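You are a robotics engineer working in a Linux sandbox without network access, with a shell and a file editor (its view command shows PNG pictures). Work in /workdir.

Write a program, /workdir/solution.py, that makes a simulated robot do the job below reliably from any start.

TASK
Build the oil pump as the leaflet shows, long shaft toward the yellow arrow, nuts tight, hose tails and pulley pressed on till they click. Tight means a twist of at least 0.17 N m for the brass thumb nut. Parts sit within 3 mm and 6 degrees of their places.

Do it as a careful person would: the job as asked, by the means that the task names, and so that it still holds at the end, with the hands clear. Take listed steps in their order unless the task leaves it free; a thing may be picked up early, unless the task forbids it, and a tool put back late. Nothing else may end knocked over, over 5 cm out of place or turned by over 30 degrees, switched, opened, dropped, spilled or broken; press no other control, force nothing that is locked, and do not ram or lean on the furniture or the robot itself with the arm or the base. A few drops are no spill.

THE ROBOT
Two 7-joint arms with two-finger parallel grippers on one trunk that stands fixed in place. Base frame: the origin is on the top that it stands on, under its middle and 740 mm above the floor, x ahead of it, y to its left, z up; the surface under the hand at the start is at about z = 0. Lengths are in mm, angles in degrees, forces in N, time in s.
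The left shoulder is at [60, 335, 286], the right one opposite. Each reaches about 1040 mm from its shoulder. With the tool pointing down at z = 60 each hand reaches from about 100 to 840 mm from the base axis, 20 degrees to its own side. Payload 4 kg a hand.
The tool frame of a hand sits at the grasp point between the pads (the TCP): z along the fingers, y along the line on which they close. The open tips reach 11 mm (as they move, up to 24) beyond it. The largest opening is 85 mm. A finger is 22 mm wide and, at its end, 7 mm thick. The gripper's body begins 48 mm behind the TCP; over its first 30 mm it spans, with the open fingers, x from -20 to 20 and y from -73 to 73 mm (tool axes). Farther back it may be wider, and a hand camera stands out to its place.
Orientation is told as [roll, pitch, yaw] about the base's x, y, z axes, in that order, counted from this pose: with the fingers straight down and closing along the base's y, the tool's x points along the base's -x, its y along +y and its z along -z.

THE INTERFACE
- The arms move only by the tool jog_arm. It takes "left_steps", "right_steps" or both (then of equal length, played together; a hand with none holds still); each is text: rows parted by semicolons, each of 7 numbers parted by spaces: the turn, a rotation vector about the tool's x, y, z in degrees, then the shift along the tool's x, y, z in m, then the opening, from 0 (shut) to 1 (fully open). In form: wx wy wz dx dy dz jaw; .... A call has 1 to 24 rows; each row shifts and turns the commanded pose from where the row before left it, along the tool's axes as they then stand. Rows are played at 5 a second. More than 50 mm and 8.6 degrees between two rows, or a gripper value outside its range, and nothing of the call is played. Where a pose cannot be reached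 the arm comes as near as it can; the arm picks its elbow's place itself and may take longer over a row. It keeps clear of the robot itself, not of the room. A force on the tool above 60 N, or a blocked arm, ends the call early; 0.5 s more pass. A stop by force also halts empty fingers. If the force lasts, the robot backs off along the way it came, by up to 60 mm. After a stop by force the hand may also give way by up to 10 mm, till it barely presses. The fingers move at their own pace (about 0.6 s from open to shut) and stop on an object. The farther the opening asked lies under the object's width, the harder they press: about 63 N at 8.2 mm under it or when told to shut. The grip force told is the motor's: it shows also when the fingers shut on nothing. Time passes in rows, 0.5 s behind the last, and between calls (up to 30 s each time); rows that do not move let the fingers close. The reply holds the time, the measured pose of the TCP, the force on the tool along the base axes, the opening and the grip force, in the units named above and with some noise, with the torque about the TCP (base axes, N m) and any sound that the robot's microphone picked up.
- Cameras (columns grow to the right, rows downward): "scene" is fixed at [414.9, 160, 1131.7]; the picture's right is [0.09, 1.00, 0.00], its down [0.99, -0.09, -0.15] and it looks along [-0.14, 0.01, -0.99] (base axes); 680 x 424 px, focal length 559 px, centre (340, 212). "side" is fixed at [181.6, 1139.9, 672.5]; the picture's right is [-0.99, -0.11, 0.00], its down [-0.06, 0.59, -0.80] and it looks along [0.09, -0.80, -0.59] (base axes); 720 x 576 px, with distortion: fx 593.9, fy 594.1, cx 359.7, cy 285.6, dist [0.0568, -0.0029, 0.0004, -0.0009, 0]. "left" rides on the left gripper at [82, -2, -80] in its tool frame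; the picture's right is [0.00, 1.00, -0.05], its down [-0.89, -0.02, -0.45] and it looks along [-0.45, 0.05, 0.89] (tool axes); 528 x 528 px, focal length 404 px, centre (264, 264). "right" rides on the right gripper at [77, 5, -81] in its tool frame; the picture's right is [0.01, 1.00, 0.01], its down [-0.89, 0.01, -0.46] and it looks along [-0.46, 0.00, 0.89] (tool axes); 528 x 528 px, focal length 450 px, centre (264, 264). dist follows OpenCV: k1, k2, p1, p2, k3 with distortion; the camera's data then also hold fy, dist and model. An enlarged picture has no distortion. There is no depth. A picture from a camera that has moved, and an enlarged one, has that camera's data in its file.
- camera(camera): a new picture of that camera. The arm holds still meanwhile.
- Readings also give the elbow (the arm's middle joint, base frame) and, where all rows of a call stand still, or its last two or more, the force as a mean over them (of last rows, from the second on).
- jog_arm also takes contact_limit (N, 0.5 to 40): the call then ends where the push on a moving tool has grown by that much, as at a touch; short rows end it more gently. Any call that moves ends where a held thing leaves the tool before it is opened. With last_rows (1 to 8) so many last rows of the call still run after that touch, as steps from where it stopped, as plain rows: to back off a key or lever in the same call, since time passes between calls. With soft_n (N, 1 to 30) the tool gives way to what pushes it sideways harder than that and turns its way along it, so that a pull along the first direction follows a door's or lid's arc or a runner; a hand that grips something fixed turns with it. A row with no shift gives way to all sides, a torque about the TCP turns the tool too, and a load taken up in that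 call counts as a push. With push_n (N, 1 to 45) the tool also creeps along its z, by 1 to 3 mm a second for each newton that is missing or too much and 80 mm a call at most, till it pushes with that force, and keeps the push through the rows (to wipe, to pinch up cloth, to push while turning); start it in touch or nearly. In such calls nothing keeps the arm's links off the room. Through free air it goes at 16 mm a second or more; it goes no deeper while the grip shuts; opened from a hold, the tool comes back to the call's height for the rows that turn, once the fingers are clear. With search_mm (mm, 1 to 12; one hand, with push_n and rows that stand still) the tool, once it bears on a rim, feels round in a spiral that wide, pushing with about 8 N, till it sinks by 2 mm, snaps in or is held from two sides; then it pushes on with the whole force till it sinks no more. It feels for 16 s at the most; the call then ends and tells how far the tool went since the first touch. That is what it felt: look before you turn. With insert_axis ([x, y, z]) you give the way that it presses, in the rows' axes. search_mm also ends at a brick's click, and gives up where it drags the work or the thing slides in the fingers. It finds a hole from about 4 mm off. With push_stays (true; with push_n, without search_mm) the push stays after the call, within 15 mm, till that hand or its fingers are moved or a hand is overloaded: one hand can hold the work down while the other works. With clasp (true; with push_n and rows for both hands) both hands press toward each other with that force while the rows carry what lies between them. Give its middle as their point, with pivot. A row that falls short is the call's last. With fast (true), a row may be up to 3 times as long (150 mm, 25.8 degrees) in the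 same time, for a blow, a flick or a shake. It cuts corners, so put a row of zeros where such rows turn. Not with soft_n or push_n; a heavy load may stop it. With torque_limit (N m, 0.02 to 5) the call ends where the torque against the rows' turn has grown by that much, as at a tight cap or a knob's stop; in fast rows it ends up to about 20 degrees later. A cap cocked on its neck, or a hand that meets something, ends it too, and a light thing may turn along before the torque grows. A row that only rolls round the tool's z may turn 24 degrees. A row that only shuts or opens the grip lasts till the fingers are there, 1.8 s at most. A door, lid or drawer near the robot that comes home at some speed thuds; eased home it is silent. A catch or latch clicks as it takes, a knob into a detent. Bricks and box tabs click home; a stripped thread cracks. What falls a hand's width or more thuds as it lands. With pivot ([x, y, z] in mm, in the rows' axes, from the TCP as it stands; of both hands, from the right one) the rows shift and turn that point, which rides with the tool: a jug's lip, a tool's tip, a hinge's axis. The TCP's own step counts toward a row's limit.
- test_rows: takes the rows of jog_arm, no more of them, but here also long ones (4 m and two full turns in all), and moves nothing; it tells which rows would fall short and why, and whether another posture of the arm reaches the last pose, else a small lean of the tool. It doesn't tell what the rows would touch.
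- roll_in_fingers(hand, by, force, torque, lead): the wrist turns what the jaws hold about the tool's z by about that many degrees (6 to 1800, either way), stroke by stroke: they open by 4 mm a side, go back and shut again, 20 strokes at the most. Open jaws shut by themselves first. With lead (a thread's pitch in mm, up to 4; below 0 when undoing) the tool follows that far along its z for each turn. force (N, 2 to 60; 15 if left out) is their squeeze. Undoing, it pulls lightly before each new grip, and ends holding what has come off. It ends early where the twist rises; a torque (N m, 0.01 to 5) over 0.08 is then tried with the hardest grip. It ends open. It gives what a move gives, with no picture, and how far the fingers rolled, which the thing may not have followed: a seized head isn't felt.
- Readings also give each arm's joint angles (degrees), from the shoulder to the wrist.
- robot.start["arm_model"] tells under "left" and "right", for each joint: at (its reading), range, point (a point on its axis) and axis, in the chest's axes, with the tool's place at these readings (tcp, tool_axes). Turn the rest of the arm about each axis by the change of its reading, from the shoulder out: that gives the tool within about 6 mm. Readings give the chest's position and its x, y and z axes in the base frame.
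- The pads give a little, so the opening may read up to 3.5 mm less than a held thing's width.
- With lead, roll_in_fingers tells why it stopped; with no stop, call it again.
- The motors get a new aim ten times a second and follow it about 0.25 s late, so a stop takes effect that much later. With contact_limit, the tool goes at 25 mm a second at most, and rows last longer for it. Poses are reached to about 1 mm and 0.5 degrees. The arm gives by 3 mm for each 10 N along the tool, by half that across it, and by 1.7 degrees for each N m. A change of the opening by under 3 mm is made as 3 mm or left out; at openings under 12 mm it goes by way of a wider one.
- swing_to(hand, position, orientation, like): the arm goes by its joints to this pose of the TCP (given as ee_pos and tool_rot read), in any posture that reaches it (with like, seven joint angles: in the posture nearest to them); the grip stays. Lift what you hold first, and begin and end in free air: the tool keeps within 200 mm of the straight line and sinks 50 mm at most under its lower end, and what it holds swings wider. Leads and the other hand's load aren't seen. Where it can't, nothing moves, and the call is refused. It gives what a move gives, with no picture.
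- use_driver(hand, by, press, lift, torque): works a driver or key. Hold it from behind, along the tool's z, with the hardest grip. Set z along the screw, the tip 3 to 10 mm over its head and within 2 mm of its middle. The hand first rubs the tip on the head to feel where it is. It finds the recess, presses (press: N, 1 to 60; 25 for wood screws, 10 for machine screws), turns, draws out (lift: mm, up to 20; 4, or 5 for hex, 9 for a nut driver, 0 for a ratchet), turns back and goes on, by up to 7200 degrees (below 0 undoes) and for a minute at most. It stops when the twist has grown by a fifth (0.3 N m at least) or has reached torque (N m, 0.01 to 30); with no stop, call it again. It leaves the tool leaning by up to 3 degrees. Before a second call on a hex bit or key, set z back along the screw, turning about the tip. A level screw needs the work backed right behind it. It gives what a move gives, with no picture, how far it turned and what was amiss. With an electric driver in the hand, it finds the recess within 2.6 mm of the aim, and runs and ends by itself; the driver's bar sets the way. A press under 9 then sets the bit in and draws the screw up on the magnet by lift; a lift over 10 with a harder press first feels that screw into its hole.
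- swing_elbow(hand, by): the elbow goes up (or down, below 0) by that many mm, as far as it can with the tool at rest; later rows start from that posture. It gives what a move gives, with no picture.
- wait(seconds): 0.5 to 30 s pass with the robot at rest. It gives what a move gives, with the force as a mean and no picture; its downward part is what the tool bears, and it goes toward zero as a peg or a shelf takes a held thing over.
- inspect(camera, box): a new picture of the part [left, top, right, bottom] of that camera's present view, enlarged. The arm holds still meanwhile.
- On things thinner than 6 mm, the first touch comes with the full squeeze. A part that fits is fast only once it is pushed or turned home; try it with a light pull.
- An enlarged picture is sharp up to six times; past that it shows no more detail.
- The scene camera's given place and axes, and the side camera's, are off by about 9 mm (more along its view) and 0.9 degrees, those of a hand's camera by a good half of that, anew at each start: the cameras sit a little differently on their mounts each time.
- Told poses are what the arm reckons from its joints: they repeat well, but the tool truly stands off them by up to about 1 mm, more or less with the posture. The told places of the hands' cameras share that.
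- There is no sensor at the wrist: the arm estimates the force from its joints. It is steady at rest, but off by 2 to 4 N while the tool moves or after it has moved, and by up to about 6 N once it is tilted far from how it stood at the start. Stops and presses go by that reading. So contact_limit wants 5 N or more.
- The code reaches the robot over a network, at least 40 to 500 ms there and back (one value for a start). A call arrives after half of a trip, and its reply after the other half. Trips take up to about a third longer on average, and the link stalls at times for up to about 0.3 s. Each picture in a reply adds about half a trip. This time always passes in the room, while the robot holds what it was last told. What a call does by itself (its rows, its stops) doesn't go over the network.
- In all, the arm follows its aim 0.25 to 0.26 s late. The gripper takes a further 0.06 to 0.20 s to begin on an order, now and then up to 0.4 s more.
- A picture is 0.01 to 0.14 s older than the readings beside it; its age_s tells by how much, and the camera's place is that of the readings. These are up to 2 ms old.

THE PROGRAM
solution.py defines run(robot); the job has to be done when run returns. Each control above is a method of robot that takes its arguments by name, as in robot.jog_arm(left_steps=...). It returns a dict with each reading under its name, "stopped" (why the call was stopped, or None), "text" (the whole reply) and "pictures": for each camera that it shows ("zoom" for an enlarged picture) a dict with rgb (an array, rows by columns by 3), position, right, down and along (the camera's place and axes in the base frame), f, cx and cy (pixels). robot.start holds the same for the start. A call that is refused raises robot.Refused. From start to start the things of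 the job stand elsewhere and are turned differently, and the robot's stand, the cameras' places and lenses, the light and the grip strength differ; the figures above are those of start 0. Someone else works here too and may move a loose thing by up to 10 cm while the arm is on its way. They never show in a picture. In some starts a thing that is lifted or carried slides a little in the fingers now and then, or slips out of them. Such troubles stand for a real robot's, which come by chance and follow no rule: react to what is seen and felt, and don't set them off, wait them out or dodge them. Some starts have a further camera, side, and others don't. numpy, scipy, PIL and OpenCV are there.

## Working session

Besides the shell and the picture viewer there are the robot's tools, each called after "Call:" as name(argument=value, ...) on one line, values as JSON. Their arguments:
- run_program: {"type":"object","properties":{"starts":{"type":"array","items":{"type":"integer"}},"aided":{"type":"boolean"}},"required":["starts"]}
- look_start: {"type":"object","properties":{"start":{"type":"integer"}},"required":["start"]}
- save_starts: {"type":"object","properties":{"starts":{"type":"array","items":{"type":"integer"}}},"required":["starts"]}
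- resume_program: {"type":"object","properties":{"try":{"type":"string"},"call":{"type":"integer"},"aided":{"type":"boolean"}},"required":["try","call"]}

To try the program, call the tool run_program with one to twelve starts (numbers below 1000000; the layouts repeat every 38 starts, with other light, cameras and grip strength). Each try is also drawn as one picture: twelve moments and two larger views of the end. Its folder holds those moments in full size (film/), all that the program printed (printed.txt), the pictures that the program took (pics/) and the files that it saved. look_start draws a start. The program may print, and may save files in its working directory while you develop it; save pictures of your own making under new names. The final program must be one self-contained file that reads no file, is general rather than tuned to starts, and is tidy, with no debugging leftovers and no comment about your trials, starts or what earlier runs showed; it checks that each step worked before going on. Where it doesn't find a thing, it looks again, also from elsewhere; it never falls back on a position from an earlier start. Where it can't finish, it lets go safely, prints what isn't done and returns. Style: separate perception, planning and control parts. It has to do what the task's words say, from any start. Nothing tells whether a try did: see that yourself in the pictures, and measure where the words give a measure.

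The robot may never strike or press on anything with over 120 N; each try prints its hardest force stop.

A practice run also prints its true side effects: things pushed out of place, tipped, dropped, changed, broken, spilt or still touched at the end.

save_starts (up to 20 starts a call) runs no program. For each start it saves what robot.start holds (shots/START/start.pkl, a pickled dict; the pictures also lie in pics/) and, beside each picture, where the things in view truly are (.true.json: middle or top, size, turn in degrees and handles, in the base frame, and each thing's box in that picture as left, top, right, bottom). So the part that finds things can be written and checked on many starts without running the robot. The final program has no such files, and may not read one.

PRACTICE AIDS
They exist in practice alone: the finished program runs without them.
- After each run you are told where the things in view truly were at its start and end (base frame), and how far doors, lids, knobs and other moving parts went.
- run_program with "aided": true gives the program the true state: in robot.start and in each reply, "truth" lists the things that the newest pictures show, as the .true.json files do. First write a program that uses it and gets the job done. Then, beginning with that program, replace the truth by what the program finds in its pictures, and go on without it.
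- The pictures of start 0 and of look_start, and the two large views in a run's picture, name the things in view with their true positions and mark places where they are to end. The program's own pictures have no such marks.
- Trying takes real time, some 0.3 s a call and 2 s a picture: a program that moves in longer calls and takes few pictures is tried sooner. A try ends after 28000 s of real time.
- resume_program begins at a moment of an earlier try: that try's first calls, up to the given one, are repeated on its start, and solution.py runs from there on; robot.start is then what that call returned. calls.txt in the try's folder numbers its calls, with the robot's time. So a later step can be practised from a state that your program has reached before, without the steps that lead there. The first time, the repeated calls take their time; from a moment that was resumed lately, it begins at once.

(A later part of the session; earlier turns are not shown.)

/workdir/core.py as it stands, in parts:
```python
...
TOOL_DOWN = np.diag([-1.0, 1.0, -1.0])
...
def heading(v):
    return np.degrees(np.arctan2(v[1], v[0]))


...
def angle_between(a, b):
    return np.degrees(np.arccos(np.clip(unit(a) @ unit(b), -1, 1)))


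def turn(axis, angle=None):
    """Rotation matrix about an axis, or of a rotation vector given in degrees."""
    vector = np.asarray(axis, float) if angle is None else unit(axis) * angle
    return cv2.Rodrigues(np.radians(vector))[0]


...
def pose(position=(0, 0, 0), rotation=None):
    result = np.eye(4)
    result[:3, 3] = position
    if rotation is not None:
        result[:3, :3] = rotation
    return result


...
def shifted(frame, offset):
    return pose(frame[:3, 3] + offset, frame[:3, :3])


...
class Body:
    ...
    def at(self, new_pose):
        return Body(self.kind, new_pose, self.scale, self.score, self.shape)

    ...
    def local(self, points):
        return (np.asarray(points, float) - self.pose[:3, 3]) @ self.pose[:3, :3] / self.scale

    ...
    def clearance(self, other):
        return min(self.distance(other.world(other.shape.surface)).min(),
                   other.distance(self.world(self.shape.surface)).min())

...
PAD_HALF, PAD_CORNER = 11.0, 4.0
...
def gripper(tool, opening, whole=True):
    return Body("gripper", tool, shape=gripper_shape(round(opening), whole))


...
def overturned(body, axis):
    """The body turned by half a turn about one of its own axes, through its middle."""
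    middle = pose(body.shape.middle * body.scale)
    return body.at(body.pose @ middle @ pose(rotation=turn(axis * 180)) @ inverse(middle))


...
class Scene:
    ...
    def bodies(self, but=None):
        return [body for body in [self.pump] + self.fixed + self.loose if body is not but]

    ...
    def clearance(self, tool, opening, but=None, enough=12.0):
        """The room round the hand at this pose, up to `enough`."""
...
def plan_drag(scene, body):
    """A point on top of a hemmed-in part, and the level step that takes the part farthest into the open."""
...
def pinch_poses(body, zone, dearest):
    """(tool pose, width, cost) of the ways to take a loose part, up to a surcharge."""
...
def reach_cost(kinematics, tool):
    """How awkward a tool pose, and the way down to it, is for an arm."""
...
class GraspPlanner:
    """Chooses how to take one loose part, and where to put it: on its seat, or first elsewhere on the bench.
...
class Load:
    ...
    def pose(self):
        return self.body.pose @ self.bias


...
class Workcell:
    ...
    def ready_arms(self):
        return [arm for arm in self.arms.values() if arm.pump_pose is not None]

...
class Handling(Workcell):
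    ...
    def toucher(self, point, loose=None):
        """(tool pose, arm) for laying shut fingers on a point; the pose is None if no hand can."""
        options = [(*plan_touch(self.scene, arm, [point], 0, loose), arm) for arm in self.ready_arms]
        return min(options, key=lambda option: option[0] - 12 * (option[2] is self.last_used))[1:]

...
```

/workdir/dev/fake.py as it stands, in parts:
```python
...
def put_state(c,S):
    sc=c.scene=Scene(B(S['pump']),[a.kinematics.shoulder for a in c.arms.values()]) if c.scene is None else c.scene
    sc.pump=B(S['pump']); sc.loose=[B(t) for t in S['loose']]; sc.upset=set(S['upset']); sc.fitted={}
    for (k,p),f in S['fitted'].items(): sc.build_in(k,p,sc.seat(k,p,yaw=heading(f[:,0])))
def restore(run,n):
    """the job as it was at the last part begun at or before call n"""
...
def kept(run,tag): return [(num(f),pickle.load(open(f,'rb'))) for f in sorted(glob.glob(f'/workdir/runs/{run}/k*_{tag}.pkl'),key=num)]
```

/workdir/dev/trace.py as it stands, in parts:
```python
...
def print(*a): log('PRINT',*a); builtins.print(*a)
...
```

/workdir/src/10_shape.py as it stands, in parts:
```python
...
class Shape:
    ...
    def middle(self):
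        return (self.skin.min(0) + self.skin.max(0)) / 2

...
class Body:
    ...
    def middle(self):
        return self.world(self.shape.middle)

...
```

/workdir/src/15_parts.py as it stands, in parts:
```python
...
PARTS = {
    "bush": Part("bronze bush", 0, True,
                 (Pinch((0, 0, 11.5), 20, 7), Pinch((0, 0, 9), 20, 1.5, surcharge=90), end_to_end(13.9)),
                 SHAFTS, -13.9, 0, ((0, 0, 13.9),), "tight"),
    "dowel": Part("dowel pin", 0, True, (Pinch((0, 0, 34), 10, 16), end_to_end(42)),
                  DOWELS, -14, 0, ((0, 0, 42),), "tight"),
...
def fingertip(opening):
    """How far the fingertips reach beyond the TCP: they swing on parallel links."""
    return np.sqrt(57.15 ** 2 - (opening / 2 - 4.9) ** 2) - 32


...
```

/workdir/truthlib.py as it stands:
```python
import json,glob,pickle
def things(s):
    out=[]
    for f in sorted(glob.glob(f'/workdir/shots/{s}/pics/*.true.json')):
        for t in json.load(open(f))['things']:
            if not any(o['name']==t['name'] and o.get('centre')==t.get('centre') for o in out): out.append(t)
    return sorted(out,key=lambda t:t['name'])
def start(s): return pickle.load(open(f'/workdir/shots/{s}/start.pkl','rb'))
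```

View /workdir/v/a.png

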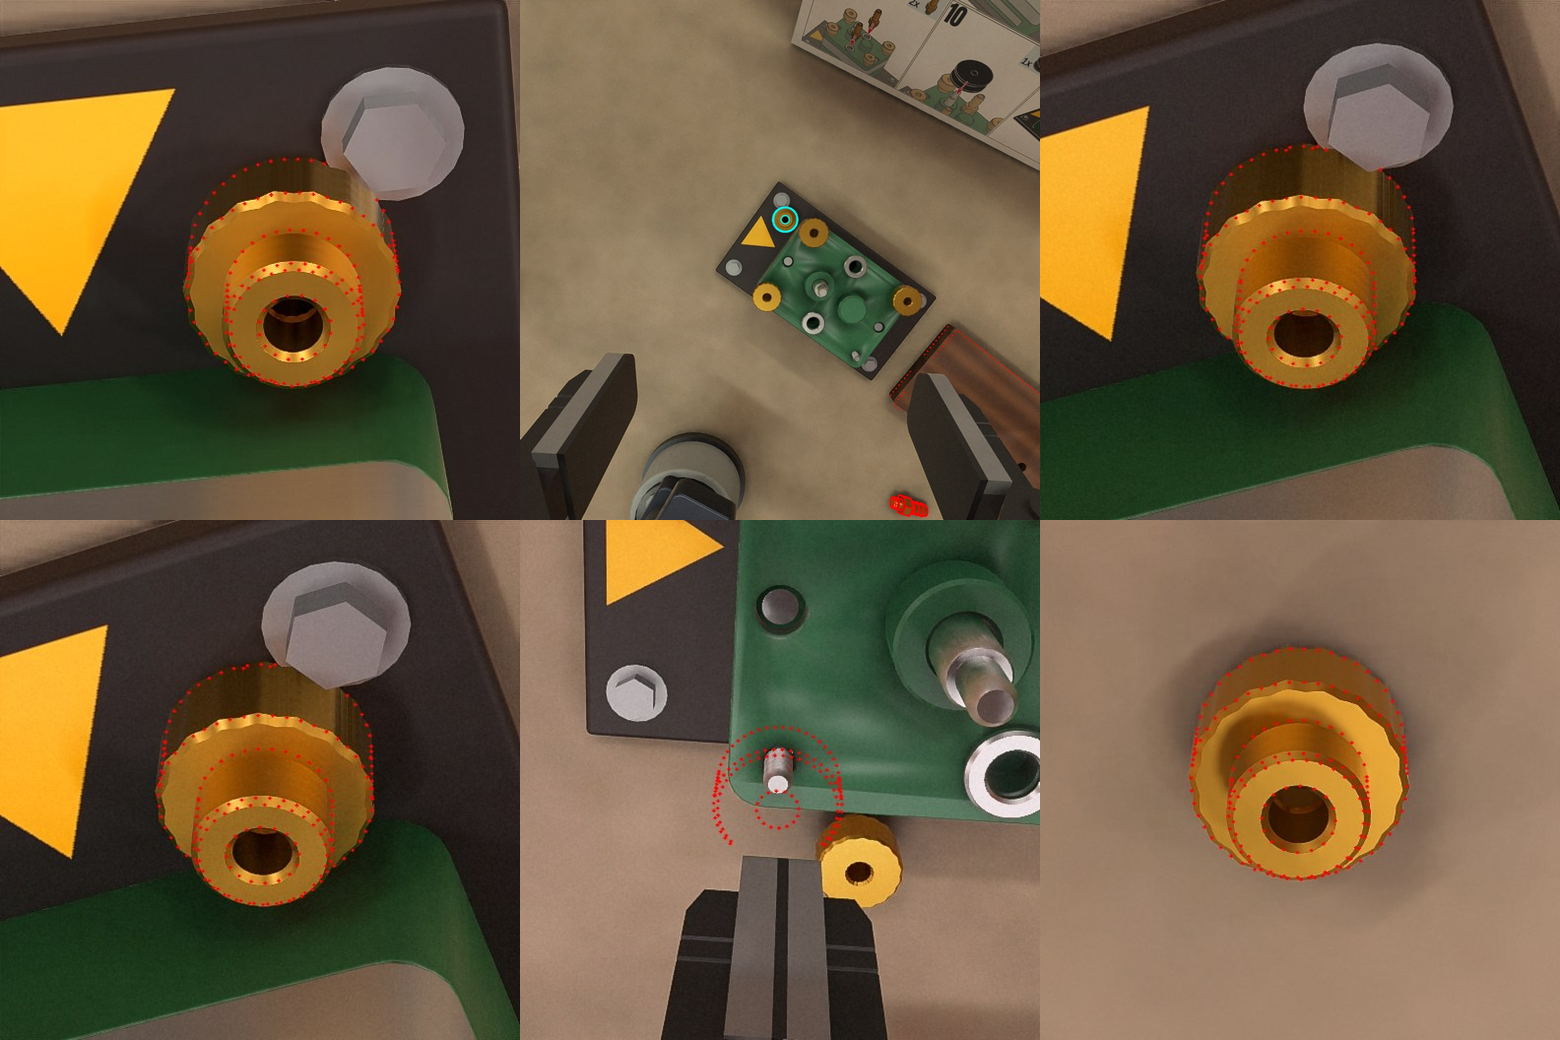

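```bash
cd /workdir; cat dev/q10.py dev/fake.py; sed -n 145,286p src/15_parts.py
```

```text
from fake import *
run,n,kind=sys.argv[1],int(sys.argv[2]),sys.argv[3]
c=restore(run,n); d=dict(kept(run,'loose')+kept(run,'watch'))[n]; put_state(c,d)
b=[b for b in c.scene.loose if b.kind==kind][0]; print(b.middle,angle_between(b.axis,Z))
P=GraspPlanner(c.scene,c.ready_arms,b,PARTS[kind].places[-1])
for tool,w,cost in pinch_poses(b,(-9,9),0):
    if abs(tool[2,1])>0.01: continue
    print('tilt %.0f camz %.1f skew %.0f'%(angle_between(tool[:3,2],-Z),tool[2,0],angle_between(tool[:3,2],-b.axis)),round(cost,1),P.approach(tool,w),[(round(reach_cost(a.kinematics,tool),0),round(P.destination(a,b,tool,w,P.bench_goals)[0],0)) for a in c.ready_arms])
# kinematic stand-in: exercises planning code offline
import sys; sys.path.insert(0,'/workdir'); sys.path.insert(0,'/workdir/dev')
from tools import *
from truthlib import *
class R0:
    Refused=KeyError
    def __init__(s,n): s.start=start(n)
if __name__=='__main__':
  for n in range(38):
    t=time.time(); c=Workcell(R0(n))
    try: c.find_pump()
    except AttributeError: print(n,'needs look'); continue
    o=[]
    for a in c.arms.values():
        tp=touch_pose(c.scene,a.kinematics,8.)
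        ps=calibration_poses(c.scene,a.kinematics)
        o.append((None if tp is None else round(angle_between(tp[:3,2],-Z)),[(round(float(reach_cost(a.kinematics,p)),0),round(c.scene.crowding(a.kinematics,a.kinematics.posture(p)))) for p in ps]))
    print(n,c.scene.pump.pose[:2,3],o,round(time.time()-t,1))
def staged(s):
    c=Assembly(R0(s)); scene,V,T,D=load(s); c.scene=scene; scene.loose=T
    for v in V:
        bare,top=bare_bench(v,scene.relief.likely_bench(scene.bench)); scene.relief.widen(v,top,scene.bench); scene.relief.carve(v,bare|v.cover([scene.pump]+T,12)&v.usable,scene.bench,2)
    for a in c.arms.values(): a.pump_pose=scene.pump.pose
    c.search=lambda *a:None; c.V=V
    return c
def B(t): return Body(t[0],t[1],t[2],t[3])
def put_state(c,S):
    sc=c.scene=Scene(B(S['pump']),[a.kinematics.shoulder for a in c.arms.values()]) if c.scene is None else c.scene
    sc.pump=B(S['pump']); sc.loose=[B(t) for t in S['loose']]; sc.upset=set(S['upset']); sc.fitted={}
    for (k,p),f in S['fitted'].items(): sc.build_in(k,p,sc.seat(k,p,yaw=heading(f[:,0])))
def restore(run,n):
    """the job as it was at the last part begun at or before call n"""
    d=f'/workdir/runs/{run}/'; r=R0.__new__(R0); r.start=pickle.load(open(d+'start.pkl','rb')); c=Assembly(r)
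    f=[f for f in sorted(glob.glob(d+'s[0-9]*.pkl'),key=num) if num(f)<=n][-1]; S=pickle.load(open(f,'rb'))
    if 'centre' in S: c.scene=Scene(Body('base',S['centre'],.96),[a.kinematics.shoulder for a in c.arms.values()])
    else:
        for a in c.arms.values(): a.move=lambda *x:None; a.look=lambda a=a:a.lens
        c.find_pump(r.start['pictures'])
    put_state(c,S); c.scene.relief.height=S['height'].astype(float); c.scene.relief.bench=S['bench']
    for h,v in S['arms'].items(): vars(c.arms[h]).update(v); c.arms[h].aim=c.arms[h].pose
    c.last_used=c.arms[S['last']]; c.search=lambda *a:None
    return c
def num(f): return int(f.split('/')[-1][1:].split('_')[0])
def kept(run,tag): return [(num(f),pickle.load(open(f,'rb'))) for f in sorted(glob.glob(f'/workdir/runs/{run}/k*_{tag}.pkl'),key=num)]
}


@dataclass(frozen=True)
class Pinch:
    """A place to grip, in the part's frame.  The fingers stay above `floor`."""
    point: tuple
    width: float
    floor: float
    across: tuple = None      # the closing direction; None on a round part
    most_tilt: float = 60.0
    shoulder: float = 0.0     # radius of what sticks out under the floor
    surcharge: float = 0.0


@dataclass(frozen=True)
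class Part:
    name: str
    period: float             # turn about its axis after which it is the same; 0 if round
    reversible: bool          # the same upside down
    pinches: tuple
    places: tuple             # where it goes in the pump
    home: float               # height of its underside when it is seated
    mouth: float              # and when it first meets what guides it
    crowns: tuple             # points on its top to press on, in its own frame
    fit: str                  # "loose", "tight", "snap" or "thread"

    @property
    def release(self):
        """The height down to which the fingers can take it."""
        return max(self.home, 1 - self.pinches[0].floor)


def end_to_end(length):
    """The pinch for a part that lies where the fingers cannot get beside it."""
    return Pinch((0, 0, length / 2), length, -np.inf, (0, 0, 1), 45, surcharge=50)


GEAR_TEETH = Pinch((0, 0, 23), 43, -np.inf, surcharge=50)
CASE_WALLS = tuple([Pinch((x, y, 12), 25.1, 4, (0, 1, 0), 15) for x in (18, -18) for y in (32.45, -32.45)]
                   + [Pinch((x, 0, 12), 23.1, 4, (1, 0, 0), 15) for x in (49.45, -49.45)])

# In the leaflet's order.
PARTS = {
    "bush": Part("bronze bush", 0, True,
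                 (Pinch((0, 0, 11.5), 20, 7), Pinch((0, 0, 9), 20, 1.5, surcharge=90), end_to_end(13.9)),
                 SHAFTS, -13.9, 0, ((0, 0, 13.9),), "tight"),
    "dowel": Part("dowel pin", 0, True, (Pinch((0, 0, 34), 10, 16), end_to_end(42)),
                  DOWELS, -14, 0, ((0, 0, 42),), "tight"),
    "case": Part("gear case", 180, True, CASE_WALLS,
                 ((0, 0),), 0, STUD_TOP, ((20, 32, 20), (-20, -32, 20)), "loose"),
    "long gear": Part("long shaft gear", TOOTH_PITCH, False,
                      (Pinch((0, 0, 48), 12, 37, shoulder=22), Pinch((0, 0, 64), 12, 37, shoulder=22, surcharge=10),
                       GEAR_TEETH),
                      SHAFTS[:1], -13, CASE_TOP - 13, ((0, 0, 86),), "loose"),
    "short gear": Part("short shaft gear", TOOTH_PITCH, True,
                       (Pinch((0, 0, 41), 12, 34.5, shoulder=22), GEAR_TEETH, end_to_end(45.9)),
                       SHAFTS[1:], -13, CASE_TOP - 13, ((0, 0, 45.9),), "loose"),
    "cover": Part("pump cover", 360, False,
                  (Pinch((0, 0, 19), 61.8, 12, (1, 0, 0), 45, 45),
                   Pinch((-18, 0, 20), 25.8, 14, (0, 1, 0), 30, 60, 40)),
                  ((0, 0),), CASE_TOP, 73, ((-18, 0, 25.8),), "loose"),
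    "nut": Part("brass thumb nut", 0, False, (Pinch((0, 0, 16), 25, 9), end_to_end(20.9)),
                STUDS, COVER_TOP, STUD_TOP, ((0, 0, 20.9),), "thread"),
    "hose tail": Part("hose tail", 60, False,
                      (Pinch((0, 0, 34), 12.9, 21, shoulder=10),
                       Pinch((0, 0, 15.5), 18.5, -np.inf, most_tilt=40, surcharge=30),
                       Pinch((0, 0, 3.5), 18.5, -np.inf, most_tilt=10, surcharge=60), end_to_end(42.4)),
                      PORTS, PORT_TOP - 11, PORT_TOP, ((0, 0, 42.4),), "snap"),
    "pulley": Part("belt pulley", 0, True, (Pinch((0, 0, 8), 48, 1), end_to_end(16)),
                   SHAFTS[:1], 61, 73, ((0, 0, 16),), "snap"),
}

# The tilts at which things come to rest.
USUAL_TILTS = dict.fromkeys(["block", *PARTS], (0,)) | {"hose tail": (96,)}
ODD_TILTS = {"bush": (90,), "dowel": (90,), "long gear": (40, 90, 108), "short gear": (40, 90), "cover": (180,),
             "nut": (63, 90, 180), "hose tail": (0, 72), "pulley": (90,)}

WIDEST = 85.0
PAD_HALF, PAD_CORNER = 11.0, 4.0


def fingertip(opening):
    """How far the fingertips reach beyond the TCP: they swing on parallel links."""
    return np.sqrt(57.15 ** 2 - (opening / 2 - 4.9) ** 2) - 32


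@functools.cache
def gripper_shape(opening, whole):
    """The fingers and their links in the tool frame; the whole hand has its body and cameras too."""
    shape, tip, inner = Shape(6.0), fingertip(opening), opening / 2
    boxes = []
    if whole:
        shape.solid(rectangle(20, max(66, inner + 34), tip - 86), rectangle(20, inner + 34, tip - 50))
        shape.loop(rectangle(20, inner + 34, tip - 50))
        boxes = [(0, 0, 20, max(66, inner + 34), -95, tip - 86), (0, 0, 42, 42, -200, -80), (-44, 0, 12, 17, -126, -82),
                 (82, 0, 22, 21, -120, -74), (40, 0, 40, 45, -180, -130)]
    for side in (1, -1):
        for half, thick, low, high in ((PAD_HALF, 7, 0, 6.5), (PAD_HALF, 13.5, 6.5, 40), (14, 32, 40, 60)):
            boxes.append((0, side * (inner + thick / 2), half, thick / 2, tip - high, tip - low))
    for x, y, half_x, half_y, back, front in boxes:
        shape.prism(rectangle(half_x, half_y, back) + (x, y, 0), front)
        shape.loop(rectangle(half_x, half_y, front) + (x, y, 0))
    return shape


def gripper(tool, opening, whole=True):
    return Body("gripper", tool, shape=gripper_shape(round(opening), whole))


def pads_shape(opening):
    """The edges of the finger pads that a hand's own camera sees."""
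    shape, tip = Shape(0.7), fingertip(opening)
    for side in (1, -1):
        face, rubber, back = side * (opening / 2 + np.array([0, 1.55, 6.6]))
        shape.prism(rectangle(PAD_HALF, 3.3, tip - 38) + Y * (face + back) / 2, tip - PAD_CORNER)
        for x, y in ((PAD_HALF, face), (PAD_HALF, rubber), (PAD_HALF, back), (-PAD_HALF, face)):
            shape.line((x, y, tip - 34), (x, y, tip - 5))
        shape.line((10.28, face, tip - 1.71), (10.28, back, tip - 1.71))
        shape.line((PAD_HALF, back, tip - 38), (PAD_HALF, face, tip - 38), (-PAD_HALF, face, tip - 38))
    return shape


def mast():
    """The foot and the pole of the robot's camera mast."""
    foot, pole = Shape(), Shape(10.0)
    foot.revolve([(54, -12), (54, 6), (49, 6), (49, 55), (35, 62), (35, 84)])
    foot.prism(rectangle(96, 26, 84) - 28 * X, 110)
    foot.loop(rectangle(96, 26, 110) - 28 * X)
    pole.solid(circle(20, 110, (-12, 0), 8), circle(20, 850, (-160, 0), 8))
    pole.line((8, 0, 110), (-140, 0, 850))
    return [Body("robot", pose(), shape=shape) for shape in (foot, pole)]


def column(shoulder):
    """The part of an arm that stands still."""
    shape = Shape()
    shape.prism(rectangle(52, 52, -12), 3)
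    shape.revolve([(48, 3), (48, 60), (48, 120), (50, 180), (62, 240), (62, 335)])
    return Body("robot", pose(shoulder * (1, 1, 0)), shape=shape)
```

```bash
cd /workdir; cat dev/mc.py; cat src/60_arm.py
```

```text
# Monte Carlo of planning after a drop
from fake import *
from multiprocessing import Pool
RUNS=['019_start%d'%s for s in(2,3,18,19,25)]+['018_start%d'%s for s in(4,24,34,36)]
CASES=[(k,t) for k in PARTS for t in USUAL_TILTS[k]+ODD_TILTS.get(k,()) if (k,t)!=('cover',180)]
def setup(seed):
    rng=np.random.default_rng(seed); run=RUNS[rng.integers(len(RUNS))]; kind,tilt=CASES[seed%len(CASES)]
    n=max(num(f) for f in glob.glob(f'/workdir/runs/{run}/s[0-9]*_{kind.replace(" ","")}.pkl')); c=restore(run,n); sc=c.scene
    for a in c.arms.values(): a.shunned=[]
    own=[b for b in sc.loose if b.kind==kind]; sc.loose=[b for b in sc.loose if b.kind!=kind]; src=own[0].middle if own else sc.pump.middle
    while seed>=1000 and SHAPES[kind].reach<60:
        p=sc.pump.world((rng.choice([-1,1])*rng.uniform(65,100),rng.uniform(-52,52),0)); b=Body(kind,pose(p,turn(Z*rng.uniform(0,360))@turn(Y*tilt)),sc.pump.scale)
        b=resting(b.at(shifted(b.pose,p-b.middle)),sc.bench+6*b.scale); r=min(o.clearance(b.at(shifted(b.pose,2*Z))) for o in sc.bodies())
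        if r>.5: sc.loose.append(b); return c,b,run,tilt,r
    while True:
        p=src+rng.uniform(0,.8)*(sc.pump.middle-src)+rng.normal(0,60,3)
        b=resting(Body(kind,pose(p,turn(Z*rng.uniform(0,360))@turn(Y*tilt)@turn(Z*30*(kind=='hose tail')*0)),sc.pump.scale),sc.bench)
        def room(b): return min(o.clearance(b.at(shifted(b.pose,Z))) for o in sc.bodies())
        if room(b)>0.5 and sc.relief.bare[sc.relief.grid.index(b.middle)]: break
    if rng.random()<.7:
        o=min(sc.bodies(),key=lambda o:o.distance(b.middle[None])[0]); d=unit((o.middle-b.middle)*(1,1,0))
        for _ in range(150):
            r=room(b)
            if r<1.2: break
            b=b.at(shifted(b.pose,d*max(.7,r*.7)))
    sc.loose.append(b); return c,b,run,tilt,room(b)
def one(seed):
    t=time.process_time(); c,b,run,tilt,r=setup(seed); kind=b.kind; sc=c.scene; place=PARTS[kind].places[-1]
    near=min(sc.bodies(b),key=lambda o:o.clearance(b.at(shifted(b.pose,Z)))); s='%d %s %s %d %s by %s %.0f:'%(seed,run[9:],kind,tilt,b.middle[:2].round(),near.kind,r)
    def drag(body):
        top,step=plan_drag(sc,body); tool,arm=c.toucher(top,body)
        if tool is not None: sc.loose.append(body.at(shifted(body.pose,step*.5)))
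    c.drag_free=drag
    for i in range(7):
        try: body,g=c.choose(kind,place)
        except Setback:
            if not any(x.kind==kind for x in sc.loose): s+=' STUCK'; break
            s+=' drag'; continue
        if g.direct: s+=' seat(%.0f)'%g.cost; break
        sc.loose.remove(body); P=GraspPlanner(sc,c.ready_arms,g.body,place); goal=P.destination(g.arm,g.body,g.tool,g.width,P.bench_goals)[1]
        s+=' w%.0f>%.0f(%.0f)'%(g.width,angle_between(goal.axis,Z),g.cost); sc.loose.append(goal)
    else: s+=' LOOP'
    return s+' %.0fs'%(time.process_time()-t)
if __name__=='__main__':
    for o in Pool(2).imap(one,eval(sys.argv[1])): print(o,flush=True)
# ======================================================================================
# Control
# ======================================================================================

class Setback(Exception):
    """A step did not work out and has to be tried anew."""


class Dropped(Setback):
    """The part has left the fingers."""

    def __init__(self, body):
        super().__init__(f"the {PARTS[body.kind].name} slipped out of the fingers")
        self.body = body


@dataclass
class Load:
    """A part in the fingers."""
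    body: Body                # in the tool's frame, as the camera sees it
    bias: np.ndarray          # from there to where it truly is
    width: float

    @property
    def pose(self):
        return self.body.pose @ self.bias


class Arm:
    """One arm with its gripper and camera."""

    def __init__(self, robot, hand):
        self.robot, self.hand = robot, hand
        self.kinematics = Kinematics(robot.start, hand)
        self.jaw, self.load, self.clicks = WIDEST, None, 0
        self._read(robot.start)
        self.aim = self.pose      # the commanded pose, from which the tool hangs as on a spring
        self.correction = np.eye(4)
        self.lens = View(robot.start["pictures"][hand])
        self.mount = inverse(self.pose) @ self.lens.told
        self.lens.usable = ~self.lens.cover([self.fingers()], 4)
        self.pump_pose = None     # where this arm reckons the pump to be
        self.shunned = []         # tool poses that did not work

    def _read(self, reply):
        rotation = Rotation.from_euler("xyz", reply[f"{self.hand}_tool_rot"], degrees=True).as_matrix()
        self.pose = pose(reply[f"{self.hand}_ee_pos"], rotation @ TOOL_DOWN)
        self.joints = np.array(reply[f"{self.hand}_joint angles"], float)
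        self.force = np.array(reply[f"{self.hand}_force"], float)
        self.moment = np.array(reply[f"{self.hand}_moment"], float)
        self.opening = float(reply[f"{self.hand}_opening"])
        self.stopped = reply["stopped"]
        self.clicks += any(sound in reply["text"].partition("heard:")[2] for sound in ("snap", "click"))

    def call(self, control, path=(), **arguments):
        """Gives an order that moves the aim along a path, and notices if the part in the fingers gets lost."""
        self._read(getattr(self.robot, control)(**arguments))
        if self.stopped:
            self.aim = nearest_on(path, self.pose) if "line" in self.stopped else self.pose
        elif path:
            self.aim = path[-1]
        if self.load and self.opening < self.load.width - 2.5:
            load, self.load = self.load, None
            self.grip(0)
            if self.opening < 3:
                raise Dropped(load.body.at(self.pose @ load.pose))
            self.load = Load(load.body, load.bias, self.opening)

    def play(self, poses, **options):
        """Aims at one tool pose after the other, one to a row.  Tells whether all rows were played."""
        for k in range(0, len(poses), 24):
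            path, rows = [self.aim] + poses[k:k + 24], []
            for a, b in itertools.pairwise(path):
                step = inverse(a) @ b
                numbers = (*turn_vector(step[:3, :3]), *step[:3, 3] / 1000, self.jaw / WIDEST)
                rows.append(" ".join(f"{number:.6f}" for number in numbers))
            self.call("jog_arm", path, **{f"{self.hand}_steps": "; ".join(rows)}, **options)
            if self.stopped or max(gap(self.pose, self.aim)) > 15:
                return False
        return True

    def reckon(self):
        """In free air the tool is at its aim but for a little play; this keeps the two from drifting apart."""
        self.aim = blend(self.aim, self.pose, 0.4 if max(gap(self.aim, self.pose)) < 1.5 else 1.0)

    def move(self, goal, step=ROW_MM):
        self.play(straight(self.aim, goal, step) + [goal])
        self.reckon()

    def approach(self, goal, step, force):
        """Moves toward a pose until a touch of this force.  Tells whether it got there."""
        return self.play(straight(self.aim, goal, step), contact_limit=force) and gap(self.pose, goal)[0] < 2.5

    def rest(self):
        self.call("wait", seconds=0.5)

    def swing(self, goal):
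        """Goes to a pose joint by joint, which also sets the elbow upright.  Tells whether it could."""
        angles = Rotation.from_matrix(goal[:3, :3] @ TOOL_DOWN).as_euler("xyz", degrees=True)
        try:
            self.call("swing_to", [self.aim, goal], hand=self.hand, position=goal[:3, 3].round(2).tolist(),
                      orientation=angles.round(2).tolist(), like=self.kinematics.posture(goal).round(1).tolist())
        except self.robot.Refused:
            return False
        return not self.stopped

    def travel(self, route):
        """Follows a route: by rows, or by swings if rows would tip the elbow over.  Tells whether it arrived."""
        goal, height = route.goal, route.height
        path = transit(self.kinematics, self.joints, self.aim, goal, height, route.tuck)
        if not self.kinematics.keeps_elbow_up(self.joints, path):
            height += 40
            if self.pose[2, 3] < height - 5:
                self.move(raised(self.pose, height))
            for waypoint in swing_stages(self.kinematics, self.joints, path, height):
                if not self.swing(waypoint):
                    break
            path = transit(self.kinematics, self.joints, self.aim, goal, height,
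                           route.tuck * (gap(self.pose, raised(goal, height))[0] > 100))
        arrived = self.play(path + [goal])
        self.reckon()
        if arrived and max(gap(self.aim, goal)) > 2:
            self.move(goal, 12)
        return gap(self.pose, goal)[0] < 5

    def grip(self, opening):
        self.jaw = float(np.clip(opening, 0, WIDEST))
        self.play([self.aim])

    def rise(self, distance):
        self.move(shifted(self.pose, distance * Z), 20)

    def relax(self):
        """Takes all force off the tool."""
        if max(gap(self.aim, self.pose)) > 1:
            self.play(straight(self.aim, self.pose, 8))

    def wiggle(self, centre, radius, swing):
        """Bears down lightly while the tool circles, and swings to and fro about a point."""
        start = shifted(self.aim, Z * (self.pose[2, 3] - self.aim[2, 3]))
        tools = [shifted(spun(start, centre, swing * np.sin(2 * phase)), radius * np.sin(phase) * level(344 * phase))
                 for phase in np.linspace(0, np.pi, 24)]
        self.play([bearing_down(self.kinematics, tool, 3) for tool in tools])
        self.relax()

    def press(self, force, done):
        """Presses straight down ever harder, up to this force, until `done()`; then eases off."""
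        self.relax()
        start, idle, trim = self.pose, self.force, np.zeros(3)
        for _ in range(20):
            push, moved = self.force - idle, (self.pose - start)[:3, 3]
            if done() or push[2] > force or np.linalg.norm(self.force) > 52:
                break
            trim += (0.4 * (push - np.clip(push, -1, 1)) - 0.5 * moved) * (1, 1, 0)
            lead = self.pose[2, 3] - self.aim[2, 3] + min(4.0, 1.2 + (force - push[2]) / 3)
            self.play([bearing_down(self.kinematics, shifted(start, trim + moved * Z), lead)] * 2)
        self.relax()

    def roll(self, angle, step=ROW_DEGREES, **options):
        """Turns the tool about its own axis.  Tells whether it got all the way."""
        angles = np.linspace(0, angle, 1 + int(np.ceil(abs(angle) / step)))[1:]
        return self.play([self.aim @ pose(rotation=turn(Z * part)) for part in angles], **options)

    def fingers(self):
        return gripper(self.pose, self.opening, whole=False)

    def held(self):
        return self.load.body.at(self.pose @ self.load.pose)

    def let_go(self):
        """Opens the fingers, and lifts them clear of the part."""
        top = self.held().skin[:, 2].max()
        self.relax()
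        self.load = None
        self.grip(self.opening + 8)
        self.rise(max(45, top + 15 - self.fingers().skin[:, 2].min()))

    def look(self, point=None, radius=None):
        """A new view from the hand: the whole picture, or enlarged round a point."""
        if point is None:
            return View(self.robot.camera(camera=self.hand)["pictures"][self.hand], self.correction)
        lens = self.lens.seen_from(self.pose @ self.mount @ self.correction)
        size = min(lens.usable.shape)
        half = int(np.clip(radius * lens.pixels_per_mm(point), size / 12, size / 2))
        u, v = np.clip(lens.project(point), half, size - half).astype(int).tolist()
        return self._enlarged([u - half, v - half, u + half, v + half])

    def close_up(self, point, radius):
        """An enlarged view round a point, with the fingers marked as of no use."""
        view = self.look(point, radius)
        view.usable &= ~view.cover([self.fingers()])
        return view

    def look_sharply(self):
        """The whole picture at twice the detail."""
        size = min(self.lens.usable.shape)
        side = size * 6 // 11
        corners = itertools.product((0, size - side), repeat=2)
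        tiles = [self._enlarged([u, v, u + side, v + side]) for u, v in corners]
        return stitched(self.look(), tiles)

    def _enlarged(self, box):
        return View(self.robot.inspect(camera=self.hand, box=box)["pictures"]["zoom"], self.correction)

    def spheres(self):
        return self.kinematics.spheres(self.joints)

    def distrust(self, tool):
        """The cost of a pose near which things have gone wrong."""
        return 40 * sum(d < 20 and a < 35 for d, a in (gap(tool, shunned) for shunned in self.shunned))

    def reluctance(self, tool):
        """The cost of bringing this hand to a pose from where it is."""
        return self.distrust(tool) + abs(self.kinematics.posture(tool) - self.joints).max() / 40
```

```bash
cd /workdir/dev; export OMP_NUM_THREADS=1; sed -i 's/pinch_poses(b,(-9,9),0)/pinch_poses(b,(-9,9,12),100)/' q10.py; cat > q13.py <<'E'
from fake import *
run,n,kind=sys.argv[1],int(sys.argv[2]),sys.argv[3]
c=restore(run,n); d=dict(kept(run,'loose')+kept(run,'watch'))[n]; put_state(c,d); sc=c.scene
b=[b for b in sc.loose if b.kind==kind][0]; print(b.middle,angle_between(b.axis,Z)); sc.loose.remove(b)
b=overturned(b,X); b=b.at(shifted(b.pose,np.array([-.59,-2.09,0]))); sc.loose.append(b); print(sc.pump.local(b.middle))
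P=GraspPlanner(sc,c.ready_arms,b,PARTS[kind].places[-1])
for zone in ((-9,9,12),(-9,-6,12),(6,9,12),(-9,9,3)):
  o=[]
  for tool,w,cost in pinch_poses(b,zone,100):
    op=w+4; swept = tool @ pose(Z * (fingertip(w) - fingertip(op)))
    o.append((round(sc.clearance(swept,op,b),1),round(angle_between(tool[:3,2],-Z)),round(heading(sc.pump.pose[:3,:3].T@tool[:3,1]))))
  print(zone,sorted(o)[-6:])
top,step=plan_drag(sc,b); print(sc.pump.local(top),step@sc.pump.pose[:3,:3], c.toucher(top,b))
E
python3 q13.py 024_start54 630 nut; sed -n 1,140p ../src/15_parts.py
```

```text
[290.81797637  57.01906493   8.11416207] 4.419051897377413e-05
[ 74.23144414 -29.15667861 -16.55210581]
(-9, 9, 12) [(np.float64(-4.3), 30, 81), (np.float64(-4.3), 60, 66), (np.float64(-3.2), 45, -99), (np.float64(-3.2), 45, 81), (np.float64(-1.9), 60, 96), (np.float64(-0.5), 60, 81)]
(-9, -6, 12) [(np.float64(-4.3), 30, 81), (np.float64(-4.3), 60, 66), (np.float64(-4.0), 0, -99), (np.float64(-3.2), 45, 81), (np.float64(-1.9), 60, 96), (np.float64(-0.5), 60, 81)]
(6, 9, 12) [(np.float64(-5.1), 45, -84), (np.float64(-4.7), 0, 96), (np.float64(-4.6), 15, -99), (np.float64(-4.3), 30, -99), (np.float64(-4.0), 0, 81), (np.float64(-3.2), 45, -99)]
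(-9, 9, 3) [(np.float64(-3.6), 15, 81), (np.float64(-3.4), 60, 66), (np.float64(-2.6), 45, -99), (np.float64(-2.6), 45, 81), (np.float64(-1.6), 60, 96), (np.float64(-0.3), 60, 81)]
[ 74.23144414 -29.15667861  -5.90300584] [16.83375336  6.3737546   0.        ] (None, <core.Arm object at 0x7fad2dc138c0>)
# The pump's frame: origin in the middle of the base's top face, x toward the yellow arrow.
# A loose part's frame: origin in the middle of its underside, z up as it sits in the pump.
SHAFTS = ((18, 0), (-18, 0))
DOWELS = ((52, 0), (-52, 0))
STUDS = ((50, 34), (-50, -34), (50, -34), (-50, 34))
PORTS = ((0, 32), (0, -32))
BASE_HEIGHT, PLATE_HEIGHT, STUD_TOP = 33.0, 6.0, 41.0
CASE_TOP, COVER_TOP, PORT_TOP = 20.0, 30.0, 33.0
GEARS, TOOTH_PITCH = ("long gear", "short gear"), 36.0
BLOCK_HEIGHT, BLOCK_SOCKET = 18.0, 13.0


def arrow_shape():
    shape, plate = Shape(4.0), PLATE_HEIGHT - BASE_HEIGHT
    corners = np.array([(67.6, 0, plate), (98.7, -18.5, plate), (98.7, 18.5, plate)])
    shape.prism(corners, plate + 1)
    shape.loop(corners + 1.8 * Z)
    return shape


def bolts_shape():
    """The base's studs, and the bolts that hold its plate down."""
    shape, plate = Shape(4.0), PLATE_HEIGHT - BASE_HEIGHT
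    for at in STUDS:
        shape.revolve([(3, 0), (3, STUD_TOP - 1)], at, rings=False)
        shape.ring(2, STUD_TOP, at)
        bolt = np.sign(at) * (90, 43)
        shape.ring(8.55, plate + 2.8, bolt)
        shape.prism(circle(8.5, plate, bolt, 12), plate + 2.8)
        shape.prism(circle(6, plate, bolt, 12), plate + 7)
    return shape


def base_shape():
    shape, plate = Shape(4.0), PLATE_HEIGHT - BASE_HEIGHT
    shape.prism(rectangle(105, 58, -BASE_HEIGHT), plate)
    shape.loop(rectangle(105, 58, plate))
    shape.prism(rectangle(61, 45, plate, 8), 0)
    shape.loop(rectangle(61.1, 45.1, 0, 8))
    for radius, places in ((10.15, SHAFTS), (5.05, DOWELS)):
        for at in places:
            shape.ring(radius, 0, at)
    shape.include(arrow_shape(), pose())
    shape.include(bolts_shape(), pose())
    return shape


def block_shape():
    shape = Shape(5.0)
    shape.prism(rectangle(115, 52, 0), BLOCK_HEIGHT)
    shape.loop(rectangle(115, 52, BLOCK_HEIGHT))
    shape.loop(rectangle(115, 52, 0))
    return shape


def turned_shape(profile, bore=None):
    shape = Shape()
    shape.revolve(profile)
    for _, z in (profile[0], profile[-1]) if bore else ():
        shape.ring(bore, z)
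    return shape


def gear_shape(upper_shaft):
    shape, bottom, top = Shape(), 13.0, 32.85
    shape.revolve([(4.8, 0), (6, 1.2), (6, bottom)])
    shape.revolve([(13.6, bottom), (13.6, top)], rings=False)
    shape.revolve([(6, top)] + upper_shaft)
    face = np.array([(13.5, -1.58, 0), (17, -1.97, 0), (19.2, -1.32, 0), (21.14, 0, 0)])
    flank = np.array([(13.2, -2.33, 0), (17, -2.72, 0), (19.4, -2.07, 0), (21.6, -0.7, 0)])
    face, flank = np.vstack([face, face[-2::-1] * (1, -1, 1)]), np.vstack([flank, flank[::-1] * (1, -1, 1)])
    for z in (bottom, top):
        shape.ring(13.6, z, keep=lambda p: abs(wrap(heading(p.T), TOOTH_PITCH)) > 10)
    for angle in np.arange(0, 360, TOOTH_PITCH):
        spin = turn(Z, angle).T
        shape.prism(flank @ spin + Z * (bottom + 1), top - 1)
        for z in (bottom, top):
            shape.line(*(face @ spin + Z * z))
        for corner in flank[3:5] @ spin:
            shape.line(corner + Z * (bottom + 1), corner + Z * (top - 1))
    return shape


def flange_shape(height):
    """The outline and the holes that the case and the cover share."""
    shape = Shape(4.0)
    shape.prism(rectangle(61, 45, 0, 8), height)
    for z in (0, height):
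        shape.loop(rectangle(61, 45, z, 8))
        for radius, places in ((3.65, STUDS), (5.2, DOWELS)):
            for at in places:
                shape.ring(radius, z, at)
    return shape


def case_shape():
    shape = flange_shape(CASE_TOP)
    slot = np.array([(7.1, 21, 0), (7.1, 35.3, 0), (2.9, 39.2, 0), (-2.9, 39.2, 0), (-7.1, 35.3, 0), (-7.1, 21, 0)])
    for z, side in itertools.product((0, CASE_TOP), (1, -1)):
        shape.ring(22.75, z, (18 * side, 0), keep=lambda p: p[:, 0] * side > 7.5)
        shape.line(*(slot * side + Z * z))
    return shape


def cover_shape():
    shape = flange_shape(10)
    for at in SHAFTS:
        shape.revolve([(12.9, 10), (12.9, 25), (12.1, 25.8)], at)
        shape.ring(6.4, 0, at)
    shape.ring(6.4, 25.8, SHAFTS[0])
    for at in PORTS:
        shape.revolve([(10.4, 10), (10.4, 12.6)], at)
        shape.ring(6.4, 13, at)
    return shape


def tail_shape():
    shape = Shape()
    shape.revolve([(4.2, 0), (5.5, 1.45), (5.5, 4.05), (5.5, 5.95), (5.5, 11)])
    hexagon = circle(17 / np.sqrt(3), 11, count=6) @ turn(Z, 30).T
    shape.prism(hexagon, 20)
    shape.loop(hexagon)
    shape.loop(hexagon + Z * 9)
    for corner in hexagon:
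        shape.line(corner, corner + Z * 9)
    shape.revolve([(5.12, 20)] + [(r, z) for z in (24.9, 30.9, 36.9) for r in (5.12, 6.47)] + [(5.12, 42.4)])
    shape.ring(3.95, 42.4)
    return shape


SHAPES = {
    "base": base_shape(),
    "arrow": arrow_shape(),
    "bolts": bolts_shape(),
    "block": block_shape(),
    "bush": turned_shape([(9.2, 0), (10, 0.8), (10, 13.1), (9.2, 13.9)], bore=7.0),
    "dowel": turned_shape([(3.7, 0), (5, 1.3), (5, 40.7), (3.7, 42)]),
    "case": case_shape(),
    "long gear": gear_shape([(6, 73.45), (5.55, 73.9), (4, 73.9), (4, 84.9), (2.9, 86)]),
    "short gear": gear_shape([(6, 44.7), (4.8, 45.9)]),
```

```bash
cd /workdir/dev; export OMP_NUM_THREADS=1; cat >> q13.py <<'E'
arm=c.ready_arms[0]; tip=fingertip(0); point=top; o=[]
for spin, lean in itertools.product(range(0, 360, 30), range(-40, 41, 10)):
    rotation = turn(Z * (heading(point - arm.kinematics.shoulder) + spin)) @ TOOL_DOWN @ turn(Y * lean)
    corner = (-np.sign(rotation[2, 0].round(3)) * (PAD_HALF - PAD_CORNER), 0, tip - PAD_CORNER)
    tool = pose(point + PAD_CORNER * Z - rotation @ corner, rotation); h=gripper(tool,0)
    o.append((round(sc.clearance(tool,0,b,9),1),spin,lean,round(reach_cost(arm.kinematics,tool),0),[(x.kind,round(h.clearance(x),1)) for x in sc.bodies(b) if h.clearance(x)<9]))
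for x in sorted(o)[-5:]: print(x)
print([(x.kind,x.middle.round()) for x in sc.loose])
E
python3 q13.py 024_start54 630 nut | tail -6; cat ../src/10_shape.py
```

```text
(np.float64(-3.9), 240, -40, np.float64(24.0), [('base', np.float64(-3.9))])
(np.float64(-3.4), 30, -30, inf, [('base', np.float64(-3.4))])
(np.float64(-3.4), 210, 30, inf, [('base', np.float64(-3.4))])
(np.float64(-3.3), 150, 0, np.float64(3.0), [('base', np.float64(-3.3))])
(np.float64(-3.3), 330, 0, np.float64(11.0), [('base', np.float64(-3.3))])
[('block', array([ 220., -245.,    1.])), ('pulley', array([ 336., -363.,    0.])), ('hose tail', array([ 362., -292.,    0.])), ('hose tail', array([  94., -210.,    0.])), ('nut', array([290.,  55.,   8.]))]
# ======================================================================================
# Models: convex solids and the edges that a camera sees on them
# ======================================================================================

def circle(radius, z, at=(0, 0), count=None):
    count = count or int(np.clip(4 * radius, 16, 48))
    return level(np.arange(count) * 360 / count) * radius + (*at, z)


def rectangle(half_x, half_y, z, rounding=0.0):
    """Corners of a level rectangle, anticlockwise."""
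    arc = np.linspace(0, 90, 5) if rounding else np.zeros(1)
    return np.vstack([level(90 * k + arc) * rounding + (sx * (half_x - rounding), sy * (half_y - rounding), z)
                      for k, (sx, sy) in enumerate(((1, 1), (-1, 1), (-1, -1), (1, -1)))])


class Shape:
    """A rigid thing in its own frame, at nominal size."""

    def __init__(self, spacing=1.5):
        self.spacing = spacing
        self.edges = np.zeros((0, 6))     # point and tangent
        self.cones = np.zeros((0, 5))     # axis x and y, height, radius, slope: round faces, for their outlines
        self.planes = np.zeros((0, 4))    # outward normal and offset, solid by solid
        self.firsts = []                  # each solid's first plane
        self.skin = np.zeros((0, 3))      # the solids' corners
        self.rims = []                    # each solid's first corner

    def ring(self, radius, z, at=(0, 0), keep=None):
        points = circle(radius, z, at)
        rows = np.hstack([points, unit(np.cross(Z, points - (*at, z)))])
        self.edges = np.vstack([self.edges, rows if keep is None else rows[keep(points)]])

    def line(self, *corners):
        for a, b in itertools.pairwise(np.array(corners, float)):
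            count = max(1, round(np.linalg.norm(b - a) / self.spacing))
            points = a + np.outer((np.arange(count) + 0.5) / count, b - a)
            self.edges = np.vstack([self.edges, np.hstack([points, np.tile(unit(b - a), (count, 1))])])

    def loop(self, corners):
        self.line(*corners, corners[0])

    def solid(self, lower, upper):
        """A convex solid between two level, anticlockwise polygons with parallel sides."""
        normals = unit(np.cross(np.roll(lower, -1, 0) - lower, upper - lower))
        sides = np.column_stack([normals, (normals * lower).sum(1)])
        self.firsts.append(len(self.planes))
        self.rims.append(len(self.skin))
        self.planes = np.vstack([self.planes, sides, (0, 0, -1, -lower[0, 2]), (0, 0, 1, upper[0, 2])])
        self.skin = np.vstack([self.skin, lower, upper])

    def prism(self, corners, top):
        self.solid(corners, corners * (1, 1, 0) + Z * top)

    def revolve(self, profile, at=(0, 0), rings=True):
        """A turned body, from (radius, height) pairs in rising order."""
        for radius, z in profile if rings else ():
            self.ring(radius, z, at)
        for (r0, z0), (r1, z1) in itertools.pairwise(profile):
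            if z1 > z0:
                self.solid(circle(r0, z0, at, 16), circle(r1, z1, at, 16))
                count = max(1, round((z1 - z0) / self.spacing))
                rows = [(*at, z0 + t * (z1 - z0), r0 + t * (r1 - r0), (r1 - r0) / (z1 - z0))
                        for t in (np.arange(count) + 0.5) / count]
                self.cones = np.vstack([self.cones, rows])

    def include(self, other, frame):
        """Adds another shape, standing upright at this pose."""
        rotation = frame[:3, :3].T
        normals = other.planes[:, :3] @ rotation
        self.firsts += [len(self.planes) + first for first in other.firsts]
        self.rims += [len(self.skin) + first for first in other.rims]
        self.planes = np.vstack([self.planes, np.column_stack([normals, other.planes[:, 3] + normals @ frame[:3, 3]])])
        self.edges = np.vstack([self.edges,
                                np.hstack([apply(frame, other.edges[:, :3]), other.edges[:, 3:] @ rotation])])
        self.cones = np.vstack([self.cones, np.hstack([apply(frame, other.cones[:, :3]), other.cones[:, 3:]])])
        self.skin = np.vstack([self.skin, apply(frame, other.skin)])

    def outline(self, eye):
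        """Rows of point and tangent: the edges and the round faces' outlines that show from the eye."""
        rows = [self.edges]
        centre, radius, slope = self.cones[:, :3], self.cones[:, 3], self.cones[:, 4]
        sight = eye - centre
        cosine = (radius + slope * sight[:, 2]) / np.maximum(np.hypot(sight[:, 0], sight[:, 1]), 1e-6)
        for side in (-1, 1):
            outward = level(heading(sight.T) + side * np.degrees(np.arccos(np.clip(cosine, -1, 1))))
            grazing = np.hstack([centre + outward * radius[:, None], unit(Z + outward * slope[:, None])])
            rows.append(grazing[abs(cosine) < 0.95])
        rows = np.vstack(rows)
        return rows[~self.hides(rows[:, :3], eye)]

    def hides(self, points, eye, grow=-0.08):
        """Which points have one of the solids, grown by so much, between them and the eye."""
        normals = self.planes[:, :3].T.astype(np.float32)
        room = (self.planes[:, 3] + grow).astype(np.float32) - points.astype(np.float32) @ normals
        speed = (eye - points).astype(np.float32) @ normals + np.float32(1e-9)
        crossing = room / speed
        enter = np.maximum.reduceat(np.where(speed < 0, crossing, 0), self.firsts, axis=1)
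        leave = np.minimum.reduceat(np.where(speed > 0, crossing, 1), self.firsts, axis=1)
        return (enter < leave).any(1)

    def distance(self, points):
        """A lower bound of each point's distance from the solids; negative inside."""
        beyond = points @ self.planes[:, :3].T - self.planes[:, 3]
        return np.maximum.reduceat(beyond, self.firsts, axis=1).min(1)

    def surface(self):
        """Points spread over the rims and edges, one to a cell of 3 mm."""
        points = np.vstack([self.skin, self.edges[:, :3]])
        return points[np.unique(np.rint(points / 3), axis=0, return_index=True)[1]]

    def middle(self):
        return (self.skin.min(0) + self.skin.max(0)) / 2

    def reach(self):
        return np.linalg.norm(self.skin - self.middle, axis=1).max()


@dataclass(eq=False)
class Body:
    """A shape somewhere in the world."""
    kind: str
    pose: np.ndarray
    scale: float = 1.0
    score: float = 0.0
    shape: Shape = None
    lead: float = 0.0         # how much better it suits the pictures than a thing of another kind

    def __post_init__(self):
        self.shape = self.shape or SHAPES[self.kind]

    def at(self, new_pose):
        return Body(self.kind, new_pose, self.scale, self.score, self.shape)

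    def world(self, points):
        return apply(self.pose, np.asarray(points, float) * self.scale)

    def local(self, points):
        return (np.asarray(points, float) - self.pose[:3, 3]) @ self.pose[:3, :3] / self.scale

    @property
    def middle(self):
        return self.world(self.shape.middle)

    @property
    def axis(self):
        return self.pose[:3, 2]

    @property
    def reach(self):
        return self.shape.reach * self.scale

    @property
    def skin(self):
        return self.world(self.shape.skin)

    def distance(self, points):
        return self.shape.distance(self.local(points)) * self.scale

    def clearance(self, other):
        return min(self.distance(other.world(other.shape.surface)).min(),
                   other.distance(self.world(self.shape.surface)).min())

    def hides(self, points, eye, grow=-0.08):
        return self.shape.hides(self.local(points), self.local(eye), grow)
```

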